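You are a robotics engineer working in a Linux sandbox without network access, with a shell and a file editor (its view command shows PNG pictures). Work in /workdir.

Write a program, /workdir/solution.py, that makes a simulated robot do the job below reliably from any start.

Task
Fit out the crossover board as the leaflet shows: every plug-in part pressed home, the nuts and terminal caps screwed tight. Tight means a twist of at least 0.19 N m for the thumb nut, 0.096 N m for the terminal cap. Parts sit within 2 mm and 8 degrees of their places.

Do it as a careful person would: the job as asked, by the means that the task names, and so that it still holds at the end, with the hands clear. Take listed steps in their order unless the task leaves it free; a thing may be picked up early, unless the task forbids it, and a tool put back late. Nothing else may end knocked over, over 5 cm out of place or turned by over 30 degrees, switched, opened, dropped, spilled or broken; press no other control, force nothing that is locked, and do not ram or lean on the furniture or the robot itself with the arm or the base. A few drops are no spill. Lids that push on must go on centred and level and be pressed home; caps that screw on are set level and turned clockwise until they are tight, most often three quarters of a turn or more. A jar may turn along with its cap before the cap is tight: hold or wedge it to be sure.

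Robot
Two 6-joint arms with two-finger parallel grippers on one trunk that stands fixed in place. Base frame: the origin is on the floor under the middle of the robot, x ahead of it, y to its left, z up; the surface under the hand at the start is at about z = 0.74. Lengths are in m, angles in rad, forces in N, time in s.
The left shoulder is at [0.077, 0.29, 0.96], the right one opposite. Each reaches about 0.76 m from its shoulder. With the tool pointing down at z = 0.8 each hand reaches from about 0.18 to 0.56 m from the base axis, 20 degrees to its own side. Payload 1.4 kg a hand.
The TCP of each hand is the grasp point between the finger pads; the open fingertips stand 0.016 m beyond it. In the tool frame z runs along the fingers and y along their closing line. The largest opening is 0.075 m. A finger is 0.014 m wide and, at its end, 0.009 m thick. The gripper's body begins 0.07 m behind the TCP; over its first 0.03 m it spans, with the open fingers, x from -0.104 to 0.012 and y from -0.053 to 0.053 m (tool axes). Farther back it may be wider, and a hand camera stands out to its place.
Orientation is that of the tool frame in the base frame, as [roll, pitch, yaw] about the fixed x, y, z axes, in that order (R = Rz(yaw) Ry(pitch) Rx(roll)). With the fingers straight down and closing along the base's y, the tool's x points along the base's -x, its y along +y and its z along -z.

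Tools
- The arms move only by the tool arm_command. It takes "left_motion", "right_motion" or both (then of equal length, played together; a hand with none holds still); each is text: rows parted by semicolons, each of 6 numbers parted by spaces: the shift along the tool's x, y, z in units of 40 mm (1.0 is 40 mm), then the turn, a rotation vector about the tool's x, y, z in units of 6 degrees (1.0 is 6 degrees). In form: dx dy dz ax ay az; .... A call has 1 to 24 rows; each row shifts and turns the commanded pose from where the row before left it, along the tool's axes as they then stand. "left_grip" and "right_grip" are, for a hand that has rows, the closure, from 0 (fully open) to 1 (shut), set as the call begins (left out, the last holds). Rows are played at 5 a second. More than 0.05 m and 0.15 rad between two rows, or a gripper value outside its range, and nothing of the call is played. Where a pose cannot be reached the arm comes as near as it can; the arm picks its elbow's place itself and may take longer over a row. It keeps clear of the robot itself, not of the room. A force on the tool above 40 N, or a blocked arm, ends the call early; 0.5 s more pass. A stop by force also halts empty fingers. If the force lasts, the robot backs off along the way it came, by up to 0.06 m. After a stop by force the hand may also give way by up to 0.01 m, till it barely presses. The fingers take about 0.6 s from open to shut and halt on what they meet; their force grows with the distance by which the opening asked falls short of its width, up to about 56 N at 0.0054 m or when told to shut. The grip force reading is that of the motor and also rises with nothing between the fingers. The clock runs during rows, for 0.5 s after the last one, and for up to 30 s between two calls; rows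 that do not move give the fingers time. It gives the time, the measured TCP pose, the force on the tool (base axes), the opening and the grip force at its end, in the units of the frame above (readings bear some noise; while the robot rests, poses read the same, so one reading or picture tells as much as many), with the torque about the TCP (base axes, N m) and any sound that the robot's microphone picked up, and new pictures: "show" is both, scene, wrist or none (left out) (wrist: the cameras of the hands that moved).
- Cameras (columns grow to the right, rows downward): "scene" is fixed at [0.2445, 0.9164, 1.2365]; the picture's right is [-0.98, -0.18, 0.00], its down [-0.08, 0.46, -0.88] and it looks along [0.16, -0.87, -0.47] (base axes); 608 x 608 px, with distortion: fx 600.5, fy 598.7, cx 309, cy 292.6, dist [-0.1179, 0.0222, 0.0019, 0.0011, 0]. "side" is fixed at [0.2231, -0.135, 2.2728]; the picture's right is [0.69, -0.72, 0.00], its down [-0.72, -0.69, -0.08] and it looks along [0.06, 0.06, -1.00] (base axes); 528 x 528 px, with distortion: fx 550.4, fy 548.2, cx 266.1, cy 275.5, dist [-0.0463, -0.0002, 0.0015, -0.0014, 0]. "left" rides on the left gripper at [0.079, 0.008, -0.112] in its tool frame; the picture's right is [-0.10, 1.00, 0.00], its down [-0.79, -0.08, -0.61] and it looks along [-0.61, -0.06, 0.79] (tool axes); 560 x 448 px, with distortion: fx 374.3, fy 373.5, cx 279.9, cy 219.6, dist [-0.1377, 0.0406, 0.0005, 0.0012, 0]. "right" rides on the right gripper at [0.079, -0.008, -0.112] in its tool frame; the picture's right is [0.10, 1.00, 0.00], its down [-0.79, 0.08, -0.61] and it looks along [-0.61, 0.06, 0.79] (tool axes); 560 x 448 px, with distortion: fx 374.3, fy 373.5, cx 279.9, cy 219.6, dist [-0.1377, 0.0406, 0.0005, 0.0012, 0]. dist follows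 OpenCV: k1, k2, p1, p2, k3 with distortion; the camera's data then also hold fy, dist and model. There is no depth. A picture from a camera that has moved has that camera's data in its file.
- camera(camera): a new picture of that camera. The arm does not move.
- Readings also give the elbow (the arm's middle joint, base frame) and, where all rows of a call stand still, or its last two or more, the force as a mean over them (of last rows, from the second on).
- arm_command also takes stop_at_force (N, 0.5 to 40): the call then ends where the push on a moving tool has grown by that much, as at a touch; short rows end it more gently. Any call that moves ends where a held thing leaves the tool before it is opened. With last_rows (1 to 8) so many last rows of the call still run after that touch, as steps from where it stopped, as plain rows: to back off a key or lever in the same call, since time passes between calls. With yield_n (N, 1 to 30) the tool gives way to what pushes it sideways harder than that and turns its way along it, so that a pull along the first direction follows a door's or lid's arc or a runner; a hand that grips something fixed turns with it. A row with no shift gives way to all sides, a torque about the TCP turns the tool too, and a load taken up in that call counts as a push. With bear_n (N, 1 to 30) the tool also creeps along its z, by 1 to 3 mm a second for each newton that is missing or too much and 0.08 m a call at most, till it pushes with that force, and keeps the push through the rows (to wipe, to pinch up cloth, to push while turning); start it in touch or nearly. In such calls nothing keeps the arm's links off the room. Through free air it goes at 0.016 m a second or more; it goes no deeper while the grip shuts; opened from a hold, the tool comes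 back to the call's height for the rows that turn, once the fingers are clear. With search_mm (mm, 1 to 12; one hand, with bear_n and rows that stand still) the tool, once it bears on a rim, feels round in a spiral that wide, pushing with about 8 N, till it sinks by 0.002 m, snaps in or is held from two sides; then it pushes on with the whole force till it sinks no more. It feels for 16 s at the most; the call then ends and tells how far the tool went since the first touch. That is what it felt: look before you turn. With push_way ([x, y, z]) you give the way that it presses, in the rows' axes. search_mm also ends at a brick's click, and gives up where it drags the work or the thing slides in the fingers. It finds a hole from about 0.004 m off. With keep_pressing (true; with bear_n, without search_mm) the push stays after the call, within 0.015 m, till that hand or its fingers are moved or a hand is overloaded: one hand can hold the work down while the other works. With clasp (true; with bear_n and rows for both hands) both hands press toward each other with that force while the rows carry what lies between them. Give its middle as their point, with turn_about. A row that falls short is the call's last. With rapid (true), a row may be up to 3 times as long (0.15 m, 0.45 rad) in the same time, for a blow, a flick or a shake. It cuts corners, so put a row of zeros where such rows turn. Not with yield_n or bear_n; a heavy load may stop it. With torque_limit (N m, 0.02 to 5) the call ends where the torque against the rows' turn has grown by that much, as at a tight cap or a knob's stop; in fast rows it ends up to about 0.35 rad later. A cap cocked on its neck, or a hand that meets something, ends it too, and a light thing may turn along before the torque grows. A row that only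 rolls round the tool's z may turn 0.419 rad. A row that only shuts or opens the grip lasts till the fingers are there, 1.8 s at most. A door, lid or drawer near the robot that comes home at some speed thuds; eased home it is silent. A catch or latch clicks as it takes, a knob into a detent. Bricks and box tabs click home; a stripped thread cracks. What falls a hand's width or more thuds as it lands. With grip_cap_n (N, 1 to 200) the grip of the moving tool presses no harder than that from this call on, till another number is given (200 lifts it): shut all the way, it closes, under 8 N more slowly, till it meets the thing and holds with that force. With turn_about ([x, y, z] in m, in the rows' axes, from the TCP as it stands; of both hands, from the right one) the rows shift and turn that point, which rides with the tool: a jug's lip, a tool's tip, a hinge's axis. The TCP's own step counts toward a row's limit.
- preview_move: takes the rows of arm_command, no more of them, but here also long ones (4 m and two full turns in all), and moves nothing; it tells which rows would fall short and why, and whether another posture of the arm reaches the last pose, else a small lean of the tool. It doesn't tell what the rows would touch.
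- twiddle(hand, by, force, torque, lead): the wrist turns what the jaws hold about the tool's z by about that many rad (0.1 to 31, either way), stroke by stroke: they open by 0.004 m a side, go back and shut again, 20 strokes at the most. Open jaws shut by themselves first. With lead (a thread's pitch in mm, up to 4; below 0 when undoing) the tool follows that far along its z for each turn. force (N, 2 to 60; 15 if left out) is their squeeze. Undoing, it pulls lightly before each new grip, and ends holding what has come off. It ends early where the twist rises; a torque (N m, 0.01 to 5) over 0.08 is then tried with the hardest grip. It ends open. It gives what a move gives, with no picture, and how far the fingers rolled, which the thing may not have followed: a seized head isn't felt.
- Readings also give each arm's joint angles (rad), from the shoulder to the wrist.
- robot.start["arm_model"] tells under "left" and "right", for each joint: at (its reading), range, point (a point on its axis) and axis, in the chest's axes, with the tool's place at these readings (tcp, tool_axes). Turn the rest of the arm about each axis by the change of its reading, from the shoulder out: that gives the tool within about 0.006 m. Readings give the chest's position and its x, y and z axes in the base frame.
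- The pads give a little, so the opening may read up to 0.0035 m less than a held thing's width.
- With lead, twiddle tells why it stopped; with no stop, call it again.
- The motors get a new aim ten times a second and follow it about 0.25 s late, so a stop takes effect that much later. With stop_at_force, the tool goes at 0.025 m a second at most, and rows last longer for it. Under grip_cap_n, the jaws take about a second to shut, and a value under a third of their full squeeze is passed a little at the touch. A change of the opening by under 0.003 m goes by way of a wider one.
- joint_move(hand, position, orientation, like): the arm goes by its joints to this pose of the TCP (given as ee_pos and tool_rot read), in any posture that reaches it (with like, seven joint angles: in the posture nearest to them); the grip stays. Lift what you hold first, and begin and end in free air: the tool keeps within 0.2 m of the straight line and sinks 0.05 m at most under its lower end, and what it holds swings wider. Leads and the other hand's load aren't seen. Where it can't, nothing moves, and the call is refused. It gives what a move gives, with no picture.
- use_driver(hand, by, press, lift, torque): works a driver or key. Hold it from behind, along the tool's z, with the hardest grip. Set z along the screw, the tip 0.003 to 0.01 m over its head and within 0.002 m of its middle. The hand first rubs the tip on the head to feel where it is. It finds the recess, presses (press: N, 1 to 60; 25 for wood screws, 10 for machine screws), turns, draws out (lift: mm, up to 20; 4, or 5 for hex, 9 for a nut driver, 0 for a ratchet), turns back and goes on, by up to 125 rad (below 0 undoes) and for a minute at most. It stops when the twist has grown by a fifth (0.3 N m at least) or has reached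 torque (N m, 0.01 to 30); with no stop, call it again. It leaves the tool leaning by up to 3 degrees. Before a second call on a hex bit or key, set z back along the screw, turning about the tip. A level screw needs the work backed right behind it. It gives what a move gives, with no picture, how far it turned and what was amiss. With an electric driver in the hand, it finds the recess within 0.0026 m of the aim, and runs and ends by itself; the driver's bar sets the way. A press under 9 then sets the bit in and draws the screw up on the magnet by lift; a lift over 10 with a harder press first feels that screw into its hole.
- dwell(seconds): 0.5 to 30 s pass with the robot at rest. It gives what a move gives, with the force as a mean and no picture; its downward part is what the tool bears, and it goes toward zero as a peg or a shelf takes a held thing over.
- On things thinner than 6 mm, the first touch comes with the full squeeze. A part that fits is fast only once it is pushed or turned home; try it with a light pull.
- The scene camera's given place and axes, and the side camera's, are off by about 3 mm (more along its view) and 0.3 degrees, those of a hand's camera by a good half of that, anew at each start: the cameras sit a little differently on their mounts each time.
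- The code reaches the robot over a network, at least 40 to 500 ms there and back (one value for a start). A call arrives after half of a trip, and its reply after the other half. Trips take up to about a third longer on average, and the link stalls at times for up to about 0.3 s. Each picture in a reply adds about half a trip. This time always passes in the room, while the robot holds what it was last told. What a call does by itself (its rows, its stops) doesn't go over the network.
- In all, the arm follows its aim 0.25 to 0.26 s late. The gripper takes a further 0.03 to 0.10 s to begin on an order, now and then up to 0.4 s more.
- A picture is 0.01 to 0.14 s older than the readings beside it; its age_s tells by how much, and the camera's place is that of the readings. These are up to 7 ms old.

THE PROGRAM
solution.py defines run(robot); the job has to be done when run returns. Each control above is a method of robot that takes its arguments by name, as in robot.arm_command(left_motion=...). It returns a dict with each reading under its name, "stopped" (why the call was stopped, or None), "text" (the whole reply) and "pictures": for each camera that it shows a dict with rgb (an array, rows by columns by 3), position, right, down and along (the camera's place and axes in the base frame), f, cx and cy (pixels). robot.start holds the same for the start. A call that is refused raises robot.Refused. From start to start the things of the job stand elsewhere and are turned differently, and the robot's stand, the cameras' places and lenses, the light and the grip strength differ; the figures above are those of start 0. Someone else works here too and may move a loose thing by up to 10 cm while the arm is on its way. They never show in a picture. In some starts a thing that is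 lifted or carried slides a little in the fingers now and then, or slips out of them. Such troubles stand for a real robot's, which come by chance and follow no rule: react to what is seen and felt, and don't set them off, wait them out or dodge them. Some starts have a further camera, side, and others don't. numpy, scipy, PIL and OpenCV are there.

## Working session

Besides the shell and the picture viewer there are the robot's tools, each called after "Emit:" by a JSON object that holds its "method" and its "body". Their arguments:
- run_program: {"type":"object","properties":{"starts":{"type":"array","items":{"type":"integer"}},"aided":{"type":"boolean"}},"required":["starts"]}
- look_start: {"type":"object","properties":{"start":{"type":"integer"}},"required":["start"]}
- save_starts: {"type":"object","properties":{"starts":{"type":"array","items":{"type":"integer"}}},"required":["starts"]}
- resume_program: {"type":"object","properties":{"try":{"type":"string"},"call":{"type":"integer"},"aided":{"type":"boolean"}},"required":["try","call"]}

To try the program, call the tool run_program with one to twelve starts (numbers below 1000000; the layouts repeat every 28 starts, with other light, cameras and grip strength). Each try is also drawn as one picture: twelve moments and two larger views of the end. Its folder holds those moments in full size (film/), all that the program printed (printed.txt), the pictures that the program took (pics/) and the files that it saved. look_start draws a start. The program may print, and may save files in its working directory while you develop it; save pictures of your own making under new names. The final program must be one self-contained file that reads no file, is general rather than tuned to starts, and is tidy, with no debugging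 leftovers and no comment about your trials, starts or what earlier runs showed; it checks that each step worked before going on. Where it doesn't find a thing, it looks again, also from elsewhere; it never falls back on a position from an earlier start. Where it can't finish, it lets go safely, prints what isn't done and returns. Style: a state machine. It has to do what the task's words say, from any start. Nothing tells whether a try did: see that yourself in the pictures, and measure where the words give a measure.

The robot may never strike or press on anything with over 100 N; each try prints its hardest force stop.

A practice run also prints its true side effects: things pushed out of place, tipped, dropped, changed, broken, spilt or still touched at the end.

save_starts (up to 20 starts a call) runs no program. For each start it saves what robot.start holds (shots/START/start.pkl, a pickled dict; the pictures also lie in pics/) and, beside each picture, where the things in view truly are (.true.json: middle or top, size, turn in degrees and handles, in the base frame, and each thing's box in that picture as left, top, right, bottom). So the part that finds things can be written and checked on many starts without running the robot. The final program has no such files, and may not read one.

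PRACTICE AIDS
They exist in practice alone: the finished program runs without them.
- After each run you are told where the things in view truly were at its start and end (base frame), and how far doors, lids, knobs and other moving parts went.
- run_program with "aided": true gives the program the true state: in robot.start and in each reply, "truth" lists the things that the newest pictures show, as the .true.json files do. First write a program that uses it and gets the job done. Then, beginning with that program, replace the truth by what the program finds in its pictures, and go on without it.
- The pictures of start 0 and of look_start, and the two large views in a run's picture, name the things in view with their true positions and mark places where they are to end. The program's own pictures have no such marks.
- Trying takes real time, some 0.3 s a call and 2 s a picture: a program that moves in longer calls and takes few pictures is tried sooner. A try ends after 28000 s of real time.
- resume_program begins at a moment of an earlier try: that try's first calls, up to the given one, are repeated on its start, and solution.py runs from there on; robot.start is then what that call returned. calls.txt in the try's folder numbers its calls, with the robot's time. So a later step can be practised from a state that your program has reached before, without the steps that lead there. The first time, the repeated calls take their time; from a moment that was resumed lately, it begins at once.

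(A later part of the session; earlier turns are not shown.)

```bash
cd /workdir; cat src/b_model.py src/k_see.py
```

```text
from a_geom import *
from dataclasses import dataclass


# ------------------------------------------------------------------ the kit
# Board frame: origin in the middle of the printed face, x towards the coils, y towards the rails.

TABLE = -16.0
TABLE_FRONT = -150.0
SOCKET_TOP = 9.0
PIN_LENGTH = 8.0


@dataclass(frozen=True)
class Kind:
    """A sort of part. Its frame lies in the middle of the body: z up when fitted, y along the pins' row."""
    name: str
    size: tuple
    colour: str
    pitch: float = 0.0
    round: bool = False
    torque: float = 0.0
    lead: float = 0.0
    hub: float = 0.0
    weight: float = 0.0

    @property
    def half(self):
        return np.array(self.size) / 2

    @property
    def bevel(self):
        return 0.9 if self.pitch or self.torque else 0.3

    @property
    def flank(self):
        """From which height to which the part has its full width."""
        return self.hub - self.half[2], self.half[2]


LARGE_COIL = Kind('large coil', (56, 56, 26), 'black', round=True, weight=2.1)
MEDIUM_COIL = Kind('medium coil', (44, 44, 22), 'white', round=True, weight=1.3)
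SMALL_COIL = Kind('small coil', (34, 34, 18), 'green', round=True, weight=0.7)
NUT = Kind('thumb nut', (26, 26, 13), 'brass', round=True, torque=0.19, lead=0.8, hub=4)
RED_CAP = Kind('red terminal cap', (21, 21, 20), 'red', round=True, torque=0.096, lead=1.1)
BLACK_CAP = Kind('black terminal cap', (21, 21, 20), 'black', round=True, torque=0.096, lead=1.1)
FILM = Kind('film capacitor', (16, 31, 25), 'red', 22.5)
BOX = Kind('box capacitor', (13, 26, 20), 'yellow', 15)
CAN = Kind('can capacitor', (22, 22, 32), 'blue', 10, round=True)
LINK = Kind('link plug', (12, 16, 22), 'purple', 8)
CEMENT = Kind('cement resistor', (12, 26, 26), 'white', 18)
POWER = Kind('power resistor', (12, 20, 30), 'green', 12.5)
FUSE = Kind('tweeter fuse', (10, 29, 20), 'orange', 20)
LOAD = Kind('load plug', (18, 36, 22), 'grey', 26)

# The edges of turned parts: radius, height, and the slopes of the normals on both sides of the edge.
CAP_RINGS = [(10.5, -10, -90, 0), (10.3, 10, 0, 90), (3.8, 10, 90, 90), (3.8, -10, -90, -90)]
RINGS = {CAN: [(9.6, -16, -90, -45), (11, -14.6, -45, 0), (11, 14.6, 0, 45), (8.5, 16.1, 90, 90)],
         NUT: [(13, -2.5, -90, 0), (13, 6.5, 0, 90), (3.2, 6.5, 90, 90), (7.7, -6.5, -90, -55), (4.2, -6.5, -90, -90)],
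         RED_CAP: CAP_RINGS, BLACK_CAP: CAP_RINGS}


@dataclass(frozen=True)
class Place:
    """Where a part belongs: on a seat at (x, y, z), with the top of its stud or socket at mouth."""
    kind: Kind
    x: float
    y: float
    z: float = SOCKET_TOP
    mouth: float = SOCKET_TOP

    @property
    def pose(self):
        return shift([self.x, self.y, self.z + self.kind.half[2]])

    @property
    def lift(self):
        """How far above its seat the part rests when it misses its stud or socket."""
        return self.mouth - self.z + PIN_LENGTH * bool(self.kind.pitch)


LEAFLET_STEPS = [
    [Place(LARGE_COIL, 55, 105, 0, 36), Place(MEDIUM_COIL, 55, 20, 0, 32), Place(SMALL_COIL, 55, -55, 0, 28)],
    [Place(NUT, 55, 105, 26, 36), Place(NUT, 55, 20, 22, 32), Place(NUT, 55, -55, 18, 28),
     Place(RED_CAP, 62, -124, 12, 21), Place(BLACK_CAP, 4, -124, 12, 21)],
    [Place(FILM, -10, 115), Place(FILM, -10, 15)],
    [Place(BOX, -10, 65), Place(CAN, -10, -35), Place(LINK, -10, -78)],
    [Place(CEMENT, -62, 115), Place(POWER, -62, 65), Place(CEMENT, -62, 15)],
    [Place(FUSE, -62, -40), Place(LOAD, -62, -105)],
]
PLACES = [place for step in LEAFLET_STEPS for place in step]
KINDS = list(dict.fromkeys(place.kind for place in PLACES))
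SOCKETS = [place for place in PLACES if place.kind.pitch]
RAIL_X, RAIL_Y, RAIL_WIDTH = (40.0, -50.0), (185.0, 435.0), 32.0


class Solid:
    """A box, or a cylinder about its z axis."""

    def __init__(self, pose, half, round=False):
        self.pose, self.half, self.round = pose, np.array(half, float), round
        self.centre, self.extent = pose[:3, 3], np.abs(pose[:3, :3]) @ self.half

    def distance(self, points):
        p = np.abs((points - self.pose[:3, 3]) @ self.pose[:3, :3])
        if self.round:
            d = np.stack([np.hypot(p[..., 0], p[..., 1]) - self.half[0], p[..., 2] - self.half[2]], -1)
        else:
            d = p - self.half
        return norm(np.maximum(d, 0)) + np.minimum(d.max(-1), 0)

    def hides(self, eye, points, margin=0.0):
        """Whether the lines of sight from the eye to the points pass through the solid."""
        start = (eye - self.pose[:3, 3]) @ self.pose[:3, :3]
        way = (points - eye) @ self.pose[:3, :3] + 1e-9
        half = self.half + margin
        a, b = (-half - start) / way, (half - start) / way
        near, far = np.minimum(a, b).max(-1), np.maximum(a, b).min(-1)
        if self.round:
            square = np.sum(way[..., :2] ** 2, -1)
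            middle = -(way[..., :2] @ start[:2]) / square
            spread = middle ** 2 - (start[:2] @ start[:2] - half[0] ** 2) / square
            root = np.sqrt(np.maximum(spread, 0))
            near, far = np.maximum(near, middle - root), np.minimum(far, middle + root)
        return (near < far) & (near < 1) & (far > 0)


def block(x, y, z, round=False):
    low, high = np.transpose([x, y, z]).astype(float)
    return Solid(shift((low + high) / 2), (high - low) / 2, round)


def post(x, y, radius, top):
    return block((x - radius, x + radius), (y - radius, y + radius), (0, top), True)


BOARD = [block((-103, 103), (-158, 158), (TABLE, -4)), block((-95, 95), (-150, 150), (TABLE, 0))]
RAILS = [block((x - RAIL_WIDTH / 2, x + RAIL_WIDTH / 2), RAIL_Y, (TABLE, 0)) for x in RAIL_X]
FITTINGS = ([block((s.x - 5, s.x + 5), (s.y - s.kind.pitch / 2 - 4, s.y + s.kind.pitch / 2 + 4), (0, SOCKET_TOP))
             for s in SOCKETS]
            + [post(p.x, p.y, 2.5, p.mouth) for p in PLACES if p.kind.torque]
            + [post(p.x, p.y, 11, p.z) for p in PLACES if p.kind in (RED_CAP, BLACK_CAP)])
from j_grasp import *
from contextlib import suppress
from itertools import product


# ------------------------------------------------------------------- looking

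BENCH = np.array([[TABLE_FRONT + 4, -560], [335, 595]])
LOOKALIKES = (CEMENT, LOAD)


class Looker(Planner):
    """Finds the board, the leaflet and the parts, and measures them."""

    def __init__(self, robot):
        super().__init__(robot)
        self.leaflet = self.last_seen = None
        self.spares, self.mistaken = [], []

    def find_leaflet(self, views, margin):
        """Take the leaflet for an obstacle, which reaches margin mm beyond what the views suggest."""
        picture = self.robot.start['pictures']['scene']
        low, high = np.array([(50, -340), (380, 340)])
        if self.leaflet is not None:
            low, high = np.maximum(low, self.leaflet[:2, 3] - 130), np.minimum(high, self.leaflet[:2, 3] + 130)
            points = apply(self.leaflet, leaflet_probes()[0][:, 0])
            views = sorted(views, key=lambda view: -view.sees(view.project(points)).sum())[:8]
        self.leaflet = search_leaflet([View(picture, self.calibration.arms['base'] @ camera_pose(picture))] + views, low, high)
        self.backdrop = [BACK_OF_BENCH, Solid(self.leaflet @ shift([57, 0, 140]), [62 + margin / 4, 216 + margin, 165])]

    def seat_cameras(self):
        for arm in self.arms:
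            view = self.view(arm, self.robot.start['pictures'][arm.side])
            seat, support, information = fit_seat(view, arm.side, arm.opening)
            if support > 0.4:
                self.calibration.seats[arm.side] = (seat, np.linalg.cholesky(information).T)
        self.calibration.fit()

    def lock_on(self, arm):
        """Search a view from high above for the board, and take it as the arm's first sighting."""
        calibration, views = self.calibration, []
        for _ in range(6):
            for joints in self.viewpoints(arm, np.zeros(3), (300, 350), (55, 85), views, (8, 16)):
                views.append(self.view(arm, self.picture(arm.side, self.go_alone(arm, joints))))
                view, fits = views[-1], []
                area = min(3 * calibration.doubt(arm.side, arm.joints), 130)
                for view.pose in search_board(view, area, np.array([-5, -2.5, 0, 2.5, 5]) * DEG)[:4]:
                    fits.append(track_board(view, FITTINGS, 8) or (None, None, 0))
                view.pose, information, good = max(fits, key=lambda fit: fit[2])[:3]
                if good >= 40:
                    calibration.add(arm.side, arm.joints, arm.sense, view.pose, information)
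                    calibration.fit(4)
                    return view
                view.pose = arm.pose @ arm.mount
        raise Trouble('the board is not to be found')

    def calibrate(self, arm, count):
        """Look at the board in the postures about which the least is known."""
        views = []
        for _ in range(count):
            target = np.array([0, self.random.uniform(-70, 70), 0])
            choices = self.viewpoints(arm, target, (190, 260), (50, 88), count=40)
            if choices:
                doubts = np.array([self.calibration.doubt(arm.side, joints) for joints in choices])
                with suppress(NoWay):
                    views.append(self.look_from(arm, choices[np.argmin(np.abs(doubts - 4))]))
        return views

    def find_board(self):
        self.seat_cameras()
        self.find_leaflet([], 80)
        views = []
        for arm in self.arms:
            views.append(self.lock_on(arm))
            self.find_leaflet(views, 60)
            views += self.calibrate(arm, 5)
        return views

    def nearer_arm(self, point):
        return min(self.arms, key=lambda arm: norm(arm.foot[:3, 3] - point))

    def survey(self, area, views):
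        """Add to the views until each spot of an area of the table has been seen from two sides."""
        spots = np.stack(np.meshgrid(*map(np.arange, area[0] + 5, area[1], (25, 25)), TABLE + 8), -1).reshape(-1, 3)
        spots = spots[gaps(np.c_[spots, np.zeros(len(spots))][:, None], self.backdrop) > 10]
        lens = {arm: self.view(arm, self.robot.start['pictures'][arm.side]) for arm in self.arms}

        def shows(view):
            return view.sees(view.project(spots)) & (norm(spots - view.eye) < 430) & (unit(view.eye - spots)[:, 2] > 0.68)

        wanted = np.maximum(2 - sum((shows(view) for view in views), np.zeros(len(spots))), 0)
        for _ in range(26):
            if np.sum(wanted ** 2) <= 0.015 * len(spots):
                break
            side = spots[np.argmax(wanted * (2000 + spots[:, 1])), 1]
            targets = self.random.choice(spots, 3, p=unit(wanted * np.exp((spots[:, 1] - side).clip(None, 0) / 120)) ** 2)
            options = []
            for target in targets:
                arm = self.nearer_arm(target)
                for joints in self.viewpoints(arm, target, (250, 340), (55, 88), aims=(0, 14), count=8):
                    lens[arm].pose = self.calibration.camera(arm.side, joints)
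                    fresh = min([norm(view.eye - lens[arm].eye) for view in views] + [80]) / 80
                    options.append((fresh * shows(lens[arm]) @ wanted ** 2, arm, joints))
            gain, arm, joints = max(options, key=lambda option: option[0], default=(0, None, None))
            if gain:
                with suppress(NoWay):
                    views.append(self.look_from(arm, joints))
                    wanted = np.maximum(wanted - shows(views[-1]), 0)
            else:
                wanted[norm(spots[:, None] - targets).min(1) < 40] = 0
        return views

    def take_stock(self, area, views):
        """Replace what is known of the loose parts in an area of the table by what the views show."""
        x, y = np.meshgrid(*map(np.arange, area[0], area[1], (3.0, 3.0)), indexing='ij')
        grid = np.stack([x, y, np.where((np.abs(x) < 95) & (np.abs(y) < 150), 8, -6)], -1)
        dots = np.concatenate([grid, 0 * grid[..., :1]], -1)[..., None, :]
        known = self.loose() + self.spares
        inside = [part for part in known if np.all((part.pose[:2, 3] > area[0] + 10) & (part.pose[:2, 3] < area[1] - 10))]
        self.parts, self.spares = [part for part in self.parts if part not in known], []
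        total, weights = colour_maps(views, grid, self.backdrop[1:] + self.things())
        total *= ((gaps(dots, self.backdrop[1:]) > 12) & (x > TABLE_FRONT + 8))[..., None]
        for colours, count in product((HUES, ('black', 'white'), ('grey',)), (2, 5)):
            total *= gaps(dots, self.things())[..., None] > 4
            kinds = [kind for kind in KINDS if kind.colour in colours and self.missing(kind)]
            spots = [(kind, *spot) for kind in kinds
                     for spot in colour_spots(kind, total, weights, grid, self.missing(kind) + (3 if colours is HUES else 5))]
            spots += [(part.kind, part.pose[:3, 3], 0.5) for part in inside if part.kind in kinds
                      and not any(kind is part.kind and norm((spot - part.pose[:3, 3])[:2]) < 6 for kind, spot, _ in spots)]
            found = [self.sight(*spot, views, count) for spot in spots]
            found += [part for part in known if part.kind in kinds and part not in inside + self.spares]
            for part in sorted(filter(None, found), key=lambda part: -part.score):
                if not self.is_taken(part):
                    (self.parts if self.missing(part.kind) else self.spares).append(part)

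    def loose(self):
        return [part for part in self.parts if not part.place and part.in_hand is None]

    def missing(self, kind):
        return max(sum(place.kind is kind for place in PLACES) - sum(part.kind is kind for part in self.parts), 0)

    def is_taken(self, part):
        """Whether something else is known to be where the part seems to lie."""
        middle, lying = part.pose[:3, 3], [each for each in self.parts if each.in_hand is None]
        core = place_balls(part.pose, part_balls(part.kind) * [0.55, 0.55, 0.55, 0])
        return (gaps(core, [each.solids[0] for each in lying if not each.rough]) < -1
                or any(norm(each.pose[:2, 3] - middle[:2]) < 16 for each in lying)
                or any(kind is part.kind and norm(spot - middle) < 12 for kind, spot in self.mistaken))

    def sight(self, kind, spot, clarity, views, count):
        """The part near the spot, if it is there, as the best two of the count nearest views show it."""
        ring, solids = spot + norm(kind.half) * np.array([EX, EY, -EX, -EY]), BOARD + RAILS + self.things()
        merits = [view.sees(view.project(ring)).mean() ** 2 * view.scale(spot) * unit(view.eye - spot)[2] ** 2 for view in views]
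        fits = []
        for view in [views[k] for k in np.argsort(merits)[::-1][:count] if merits[k] > 0.2]:
            pose, support = self.fit_resting(kind, [view], spot, 13 if kind.colour == 'grey' else 9, solids, 2)
            fits.append((support, likeness(kind, pose, [view], solids), pose, view))
        if not fits:
            return None
        fits = sorted(fits, key=lambda fit: -fit[0] - fit[1])[:2]
        support, colour = np.mean([fit[:2] for fit in fits], 0)
        part = Part(kind, max(fits, key=lambda fit: fit[0])[2], support + colour + clarity, support < 0.64)
        self.find_pins(part, [fit[3] for fit in fits], solids)
        return part if support > 0.3 and colour > 0.15 and support + colour > 0.62 else None

    @staticmethod
    def fit_resting(kind, views, spot, reach, solids, count):
        """The best fit to the views of a part that rests on the table, the board or a rail, and its support."""
        x, y = spot[:2]
        edge = gaps(np.array([[x, y, -1, 0]]), BOARD + RAILS)
        levels = [TABLE] * bool(edge > -0.5 or max(abs(x) - 90, abs(y) - 145) > 0) + [0] * bool(edge < reach)
        poses = np.concatenate([resting_poses(kind, x, y, level) for level in levels])
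        moves = square_grid(reach, 1.5, (-1.5, 1.5) if len(views) > 1 else (0,))
        scores = outline_scores(kind, views, poses, moves, solids)
        if not kind.pitch:
            scores *= 0.85 + 0.15 * poses[:, 2, 2:3]
        fits = [fit_part(kind, views, pose, spread_along(inv(pose), [5, 5, 2], [1, 1, 8]), solids, (4, 3, 2))[:2]
                for pose in best_few(poses, moves, scores, count)]
        return max(fits, key=lambda fit: fit[1])

    @staticmethod
    def fit_leaning(kind, views, spot, solids):
        """The best fit to the views of a part in any attitude, and its support."""
        poses, moves = leaning_poses(kind, spot), square_grid(10, 2, np.arange(-8, 15, 2))
        fits = [fit_part(kind, views, pose, spread_along(np.eye(4), [4] * 3, [10] * 3), solids, (6, 4, 3, 2))[:2]
                for pose in best_few(poses, moves, outline_scores(kind, views, poses, moves, solids, 1.0), 10)]
        corners = np.c_[body_edges(kind)[0][:, -1], np.zeros(len(body_edges(kind)[0]))]
        sunk = [-gaps(place_balls(pose, corners), [TABLE_TOP] + BOARD + RAILS) for pose, _ in fits]
        return max(((pose, support - 0.04 * max(depth - 2, 0)) for (pose, support), depth in zip(fits, sunk)), key=lambda fit: fit[1])

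    @staticmethod
    def find_pins(part, views, solids):
        """Turn the part's pose so that it has its pins where the views show them; a part without pins is taken top up."""
        variants = pin_variants(part.kind, part.pose)
        if part.kind.pitch:
            evidence = pin_evidence(part.kind, views, variants, solids)
            part.pose = variants[np.argmax(evidence)]
            rivals = variants[:, :3, 2] @ part.pose[:3, 2] < 0.5
            part.pins_known = evidence.max() > max(evidence[rivals].max() + 4, 1.5) and not part.kind.round
        elif part.pose[2, 2] < -0.5:
            part.pose = variants[-1]

    def measure(self, part, views, leaning):
        """Fit a loose part, or one that looks like it, to close views; tell whether they bear it out."""
        spot, fits = part.pose[:3, 3], []
        solids = BOARD + RAILS + [solid for solid in self.things(part) if solid.distance(spot) > 2]
        unfitted = [kind for kind in LOOKALIKES if any(place.kind is kind and not self.filled(place) for place in PLACES)]
        for kind in unfitted if part.kind in unfitted and not part.sure else [part.kind]:
            pose, support = self.fit_resting(kind, views, spot, 12, solids, 5)
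            if leaning:
                other, better = self.fit_leaning(kind, views, spot, solids)
                pose, support = (other, better) if better > support + 0.04 else (pose, support)
            fits.append((support, kind, pose))
        support, kind, pose = max(fits, key=lambda fit: fit[0] + 0.03 * (fit[1] is part.kind))
        colour = likeness(kind, pose, views, solids)
        if support < 0.42 or colour < (0.0 if kind in LOOKALIKES and support > 0.6 else 0.12 if kind is LOAD else 0.25):
            return False
        part.kind, part.pose, part.score, part.rough = kind, pose, support + colour + 1, support < 0.68 and not leaning
        part.sure = support > 0.68
        self.find_pins(part, views, solids)
        return True

    def filled(self, place):
        return next((part for part in self.parts if part.place is place), None)

    def look_closely(self, point, count, views=()):
        """The views, and count more of a point from other sides."""
        arm, views = self.nearer_arm(point), list(views)
        for _ in range(count):
            views += [self.look_from(arm, joints) for joints in self.viewpoints(arm, point, apart_from=views)]
        return views

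    def is_seated(self, part, views):
        """Whether the views bear out that a part is where it was put."""
        kind, solids = part.kind, BOARD + self.things(part)
        pose, support, _ = fit_part(kind, views, part.pose, spread_along(np.eye(4), [1, 1, 3], [1, 1, 2]), solids)
        off = (pose - part.pose)[:3, 3]
        coloured = kind.colour not in HUES or likeness(kind, pose, views, solids) > 0.15
        return support > 0.45 and norm(off[:2]) < 2 and abs(off[2]) < 2.5 and coloured

    def confirm(self, part, views):
        """Whether a part is where it was put, as the views or else fresh ones show."""
        return self.is_seated(part, views) or self.is_seated(part, self.look_closely(part.pose[:3, 3], 3))

    def inspect(self, part):
        """Look at a loose part from close by, and tell whether it is there."""
        views, there = [], False
        for count in (2, 1):
            views = self.look_closely(part.pose[:3, 3], count, views)
            there = bool(views) and self.measure(part, views, count == 1)
            propped = gaps(place_balls(part.pose, part_balls(part.kind)), BOARD + RAILS + self.things(part)) < 3
            if there and not (part.rough or propped):
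                break
        for other in self.parts:
            if there and other.rough and norm(other.pose[:3, 3] - part.pose[:3, 3]) < 70:
                self.measure(other, views, True)
        return there
```

```bash
cd /workdir; cat src/m_fit.py src/n_main.py
```

```text
from l_work import *


# ------------------------------------------------------------------- fitting

LIGHT_GRIP = 10


def chance_to_enter(kind, guesses, spots, blur):
    """The chance that a part goes in at each of the spots, if the right one is each of the guesses (x, y and turn)."""
    off = np.abs(guesses - spots[..., None, :])
    miss = np.hypot(off[..., 0] + off[..., 2] * kind.pitch / 2, off[..., 1])
    return 0.45 - 0.45 * np.tanh((miss - (1.1 if kind.pitch else 1.5 if kind.torque else 2.2)) / blur)


class Fitter(Handler):
    """Plugs parts in, sets them on their studs and screws them down."""

    @staticmethod
    def offset(arm, pose):
        """Where the part in the hand is from a pose: x, y and turn, and its height."""
        off = untwist(inv(pose) @ arm.pose @ arm.load.in_hand)
        return off[[0, 1, 5]], off[2]

    def touch_down(self, arm, pose, spot, top, bottom):
        """Lower the part at a spot near the pose, from the height top until it rests or reaches the height bottom."""
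        part = arm.load
        heights = np.concatenate([[top] * 2, np.arange(top, bottom, -2.0), [bottom]])
        path = arm.solve(pose @ shift([[*spot[:2], z] for z in heights]) @ turn(2, spot[2]) @ inv(part.in_hand))
        aims = arm.aims(np.vstack([pace({arm: np.array([arm.joints, path[0]])}, 0.4)[arm], path]))
        strain = arm.strain(path[-1], part.in_hand[:3, 3], [0, 0, -1.5])
        self.play({arm: np.vstack([aims, aims[-1] + np.outer([0.5, 1], strain)])}, hold=2)

    @property
    def has_snapped(self):
        return self.sounds.count('snap') > self.sounds.count('pop')

    def press_home(self, arm, pose):
        """Press a plug-in part that rests on its socket, and tell whether it has snapped in."""
        point, rest = arm.load.in_hand[:3, 3], self.offset(arm, pose)[1]
        for force in (17, 26):
            self.press(arm, point, [0, 0, -force])
            if self.has_snapped or self.offset(arm, pose)[1] > rest - 0.2 * force - 2:
                break
        self.press(arm, point, [0, 0, -1])
        return self.has_snapped

    def slip_over(self, arm, place, pose):
        """Let a coil slide down its stud, with a wiggle where it sticks; tell whether it has taken the stud."""
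        (spot, height), wiggles = self.offset(arm, pose), [3 * EX, -3 * EX, 3 * EY, -3 * EY]
        while height > 2.5:
            self.touch_down(arm, pose, spot, height, max(height - 10, -1))
            before, (spot, height) = height, self.offset(arm, pose)
            if height > before - 2:
                if height > place.lift - 8 or not wiggles:
                    break
                spot += wiggles.pop()
        return height < 14

    def find_way_in(self, arm, place, pose):
        """Set the part down at the likeliest spots, one after the other, until it goes into its socket or onto its stud."""
        kind, lift, self.sounds = place.kind, place.lift, []
        turn_doubt = (2.5 if kind.round else 1.2) * DEG * bool(kind.pitch)
        guesses = np.clip(self.random.standard_t(4, (1500, 3)), -4, 4) * [1.1, 1.1, turn_doubt]
        weights, bias, spot, highest = np.ones(len(guesses)), np.zeros(3), np.zeros(3), -np.inf
        for _ in range(10):
            self.touch_down(arm, pose, spot + bias, lift + 7, lift - (2 if kind.pitch else 6))
            landed, height = self.offset(arm, pose)
            chances, highest = chance_to_enter(kind, guesses, landed, 0.5), max(highest, height)
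            worth = chances @ weights > 0.2 * np.max(chance_to_enter(kind, guesses, guesses[:200], 1.0) @ weights)
            if not kind.pitch:
                if height < lift - 3 and (kind.torque or self.slip_over(arm, place, pose)):
                    return
            elif arm.adrift or height < highest - 3:
                break
            elif worth and self.press_home(arm, pose):
                return
            if worth or not kind.pitch:
                weights *= 1 - chances
            bias = np.clip(bias + 0.5 * (spot - landed), [-4, -4, -4 * DEG], [4, 4, 4 * DEG])
            spot = guesses[np.argmax(chance_to_enter(kind, guesses, guesses[:200], 1.0) @ weights)]
        raise Trouble(f'the {kind.name} does not go in')

    def put_in(self, arm, place):
        """Take the part in the hand to its place; a nut or cap is given its first turn."""
        part, kind, before = arm.load, place.kind, arm.load.in_hand
        (cost,), (pose,), (span,) = self.fitting(arm, place, Grasps(kind, inv(before)[None]))
        if not np.isfinite(cost):
            raise Trouble(f'the {kind.name} cannot be fitted from this grasp')
        reply = self.go_alone(arm, arm.solve(shift([0, 0, place.lift + 15]) @ pose @ inv(before)))
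        support = self.check_hold(arm, self.look(arm, reply), (1.5, 0.4, 1.5))
        moved = untwist(inv(before) @ part.in_hand)
        if support < 0.35 or norm(moved[:3]) > 4 or norm(moved[3:]) > 8 * DEG:
            raise Trouble(f'the {kind.name} has moved in the fingers')
        arm.clear_opening = arm.opening
        self.find_way_in(arm, place, pose)
        height = self.offset(arm, pose)[1] * bool(kind.torque)
        if kind.torque:
            self.swing(arm, shift([0, 0, height]) @ pose, inv(part.in_hand), 0, -span, push=2, speed=1, torque_limit=0.1)
        self.press(arm, part.in_hand[:3, 3], [0, 0, 0])
        self.let_go(arm)
        part.pose, part.place, part.rough = shift([0, 0, height]) @ pose, place, False
        return self.look(arm, self.withdraw(arm, show='wrist'))

    def swing(self, arm, pose, grasp, start, end, push=0.0, wait=0, speed=1.8, **options):
        """Turn the hand round a part at the pose, after wait rows for the fingers; returns the reply."""
        rows = pace({arm: arm.solve(pose @ turn(2, np.linspace(start, end, 20)) @ grasp)}, speed)[arm]
        aims = arm.aims(rows) + arm.strain(rows, inv(grasp)[:3, 3], [0, 0, -push])
        return self.play({arm: np.vstack([arm.aim] * wait + [aims])}, hold=1, rapid=speed > 1,
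                         expected=['torque grew', 'left the tool'], **options)

    @staticmethod
    def swung(arm, pose, grasp):
        """How far the hand has turned clockwise from the pose."""
        now = inv(pose) @ arm.pose @ inv(grasp)
        return (0.5 - np.arctan2(now[1, 0], now[0, 0])) % (2 * np.pi) - 0.5

    def screw_down(self, part):
        """Turn a nut or cap that sits on its stud, stroke by stroke, until it is tight."""
        place, kind = part.place, part.kind
        grasps, options = head_grasps(kind), []
        for arm in self.arms:
            costs, poses, spans = self.fitting(arm, place, grasps)
            best = np.argmin(costs + grasps.cost)
            options.append((costs[best] + grasps.cost[best], arm, grasps.poses[best], poses[best], spans[best]))
        cost, arm, grasp, seat, span = min(options, key=lambda option: option[0])
        if not np.isfinite(cost):
            raise Trouble(f'the {kind.name} is out of reach')
        height, wide = part.pose[2, 3] - seat[2, 3], kind.size[0] + 2 * MARGINS[0]
        part.pose = pose = shift([0, 0, height]) @ seat
        self.look(arm, self.go_alone(arm, arm.solve(pose @ grasp @ shift([0, 0, -APPROACH])), wide))
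        self.close_in(arm, part, grasp)
        arm.trim = np.eye(4)
        torque = 1.6 * kind.torque + 0.1
        for stroke in range(int((height + 3) / kind.lead * 2 * np.pi / span) + 3):
            reply = self.swing(arm, pose, grasp, 0, -span, push=1.5 * (stroke == 0), wait=4,
                               grips={arm: 0}, grip_cap_n=LIGHT_GRIP, torque_limit=0.1)
            if arm.opening < kind.size[0] - 5:
                raise Trouble(f'the {kind.name} is not on its stud')
            if reply['stopped'] or height < -1:
                if self.wrench(arm, pose, grasp, span, torque):
                    part.pose = place.pose
                    return self.look(arm, self.withdraw(arm, show='wrist'))
                torque = max(0.9 * torque, 1.4 * kind.torque)
            angle = self.swung(arm, pose, grasp)
            height -= kind.lead * angle / (2 * np.pi)
            part.pose = pose = shift([0, 0, max(height, 0)]) @ seat
            self.swing(arm, pose, grasp, -angle, 0, wait=2, grips={arm: wide})
        raise Trouble(f'the {kind.name} does not get tight')

    def wrench(self, arm, pose, grasp, span, torque):
        """Twist slowly with the full grip for as long as the stroke lasts; tell whether the part stands up to the torque."""
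        self.grip(arm, 0, grip_cap_n=FULL_GRIP, hold=2)
        angle, stopped = self.swung(arm, pose, grasp), False
        for _ in range(8):
            if angle > span - 10 * DEG:
                break
            stops = self.swing(arm, pose, grasp, -angle, -min(angle + 40 * DEG, span), speed=0.25, torque_limit=torque)['stopped']
            before, angle = angle, self.swung(arm, pose, grasp)
            if stopped and stops and angle - before < 6 * DEG:
                return True
            stopped = bool(stops)
        return False
from m_fit import *
from collections import Counter
from enum import Enum, auto


# --------------------------------------------------------- the state machine

class State(Enum):
    FIND_BOARD = auto()
    SURVEY = auto()
    CHOOSE = auto()
    LOCATE = auto()
    SEARCH = auto()
    PICK = auto()
    EXAMINE = auto()
    DECIDE = auto()
    SET_DOWN = auto()
    FIT = auto()
    TIGHTEN = auto()
    RECOVER = auto()
    REVIEW = auto()
    FINISH = auto()
    END = auto()


MOST_FAILURES = 12


class Job:
    """Fits out the board place by place. Each state is a method of the same name that returns the next state."""

    def __init__(self, robot):
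        self.rig = Fitter(robot)
        self.done, self.failures = set(), Counter()
        self.views, self.surveyed = [], False
        self.place = self.part = None
        self.passes = self.reviews = 0

    def run(self):
        state = State.FIND_BOARD
        while state is not State.END:
            state = self.step(state)

    def step(self, state):
        try:
            return getattr(self, state.name.lower())()
        except Trouble as trouble:
            print(f'{state.name}: {trouble}')
            self.failures[self.place] += 1
            if self.part:
                self.part.failures += 1
            return State.RECOVER if self.failures[self.place] < MOST_FAILURES + 4 else State.FINISH

    def find_board(self):
        self.views = self.rig.find_board()
        return State.SURVEY

    def survey(self):
        rig = self.rig
        rig.survey(BENCH, self.views)
        rig.find_leaflet(self.views, 0)
        rig.take_stock(BENCH, self.views)
        self.views, self.surveyed = [], True
        return State.CHOOSE

    def choose(self):
        """Go on with the first open place in the leaflet's order; a nut needs its coil."""
        self.part = None
        for self.place in PLACES:
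            below = [place for place in PLACES if (place.x, place.y) == (self.place.x, self.place.y) and place.z < self.place.z]
            if self.place not in self.done and self.failures[self.place] < MOST_FAILURES and self.done.issuperset(below):
                return State.TIGHTEN if self.rig.filled(self.place) else State.LOCATE
        self.place = None
        return State.REVIEW

    def locate(self):
        rig, kind = self.rig, self.place.kind
        parts = [part for part in rig.loose() if part.kind is kind or (kind in LOOKALIKES and part.kind in LOOKALIKES and not part.sure)]
        if not parts:
            return State.SEARCH
        self.part = part = min(parts, key=lambda part: (part.kind is not kind, part.failures, -part.score))
        if not rig.inspect(part):
            rig.parts.remove(part)
            rig.mistaken.append((part.kind, part.pose[:3, 3]))
            rig.last_seen = part.pose[:3, 3]
            return State.SEARCH
        if part.kind is not kind:
            part.sure = True
            return State.LOCATE
        off = (part.pose - self.place.pose)[:3, 3]
        if norm(off[:2]) > 2 or part.pose[2, 2] < 0.99 or off[2] > (self.place.lift - 2 if kind.torque else 2):
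            return State.PICK
        part.place, part.rough = self.place, False
        if not kind.torque:
            self.done.add(self.place)
        return State.CHOOSE

    def search(self):
        """Look around where a part was last seen, or else over the whole bench."""
        rig, area = self.rig, BENCH
        if rig.last_seen is None:
            rig.mistaken.clear()
        else:
            area = np.clip(rig.last_seen[:2] + [[-140], [140]], *BENCH)
        self.failures[self.place] += 1 if rig.last_seen is not None else 2
        rig.last_seen = None
        rig.take_stock(area, rig.survey(area, []))
        return State.CHOOSE

    def pick(self):
        """Take the part up; if it cannot be reached, move the nearest one away."""
        rig, self.passes = self.rig, 0
        way, _ = rig.best_way(self.part, self.place)
        start = way[0] if way else rig.best_shift(self.part)
        if start is None:
            middle = self.part.pose[:3, 3]
            others = [part for part in rig.loose() if part is not self.part and norm(part.pose[:3, 3] - middle) < 90]
            self.part = min(others, key=lambda part: norm(part.pose[:3, 3] - middle) + 30 * part.failures, default=None)
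            start = self.part and rig.inspect(self.part) and rig.best_shift(self.part)
        if not start:
            raise Trouble(f'the {self.place.kind.name} cannot be reached')
        support = rig.pick_up(start[0], self.part, start[1])
        if not way:
            return State.SET_DOWN
        return State.EXAMINE if support < 0.45 or (self.part.kind.pitch and not self.part.pins_known) else State.DECIDE

    def examine(self):
        self.rig.examine(self.rig.holder)
        return State.DECIDE

    def decide(self):
        """Fit the part from the present grasp if that will do; else pass it to the other hand, or lay it aside."""
        rig, arm, part = self.rig, self.rig.holder, self.part
        most = max(4 - self.passes, 0) if part.kind.pitch or not part.upright else 0
        way = rig.plan_way(self.place, {arm: Grasps(part.kind, inv(part.in_hand)[None])}, min(most, 3))[0]
        if way is None:
            return State.SET_DOWN
        if len(way) == 1:
            return State.EXAMINE if part.kind is CAN and not part.pins_known else State.FIT
        self.passes += 1
        rig.hand_over(arm, way[1][1])
        return State.DECIDE

    def set_down(self):
        self.failures[self.place] += 1
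        self.rig.lay_aside(self.rig.holder)
        return State.CHOOSE

    def fit(self):
        self.check(self.rig.put_in(self.rig.holder, self.place))
        if not self.place.kind.torque:
            self.done.add(self.place)
        return State.CHOOSE

    def tighten(self):
        self.part = part = self.rig.filled(self.place)
        if self.failures[self.place]:
            self.check(*self.rig.look_closely(part.pose[:3, 3], 2))
        self.check(self.rig.screw_down(part))
        self.done.add(self.place)
        return State.CHOOSE

    def check(self, *views):
        if not self.rig.confirm(self.part, views):
            self.reopen(self.part)
            raise Trouble(f'the {self.part.kind.name} does not sit as it should')

    def recover(self):
        """Get the hands clear, and find out what they still hold."""
        rig = self.rig
        rig.get_clear()
        if not self.surveyed:
            return State.SURVEY if self.views else State.FIND_BOARD
        if not rig.holder:
            return State.CHOOSE if rig.last_seen is None else State.SEARCH
        return State.SET_DOWN if self.part.kind is not self.place.kind or self.part.failures % 4 == 0 else State.EXAMINE

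    def review(self):
        """Look the board over, and give each place that is still open another chance."""
        rig, self.reviews = self.rig, self.reviews + 1
        if self.reviews > 2:
            return State.FINISH
        for y in (100, 0, -100):
            views = rig.look_closely(np.array([0, y, 15]), 2)
            for part in [part for part in rig.parts if part.place in self.done and abs(np.clip(part.place.y, -100, 100) - y) <= 50]:
                if not rig.confirm(part, views):
                    print(f'REVIEW: the {part.kind.name} is not in its place')
                    self.reopen(part)
        self.failures.clear()
        return State.FINISH if self.done.issuperset(PLACES) else State.CHOOSE

    def reopen(self, part):
        self.done.discard(part.place)
        part.place, part.rough = None, True

    def finish(self):
        """Lay down what is still held, park the arms and tell what is not done."""
        rig = self.rig
        for _ in range(3):
            try:
                rig.get_clear()
                if rig.holder:
                    rig.lay_aside(rig.holder)
                rig.travel({arm: PARKED[arm.side] for arm in rig.arms})
                break
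            except Trouble as trouble:
                print(f'FINISH: {trouble}')
        for place in PLACES:
            if place not in self.done:
                print(f'Not done: the {place.kind.name} at x = {place.x} mm, y = {place.y} mm on the board')
        return State.END


def run(robot):
    Job(robot).run()
```

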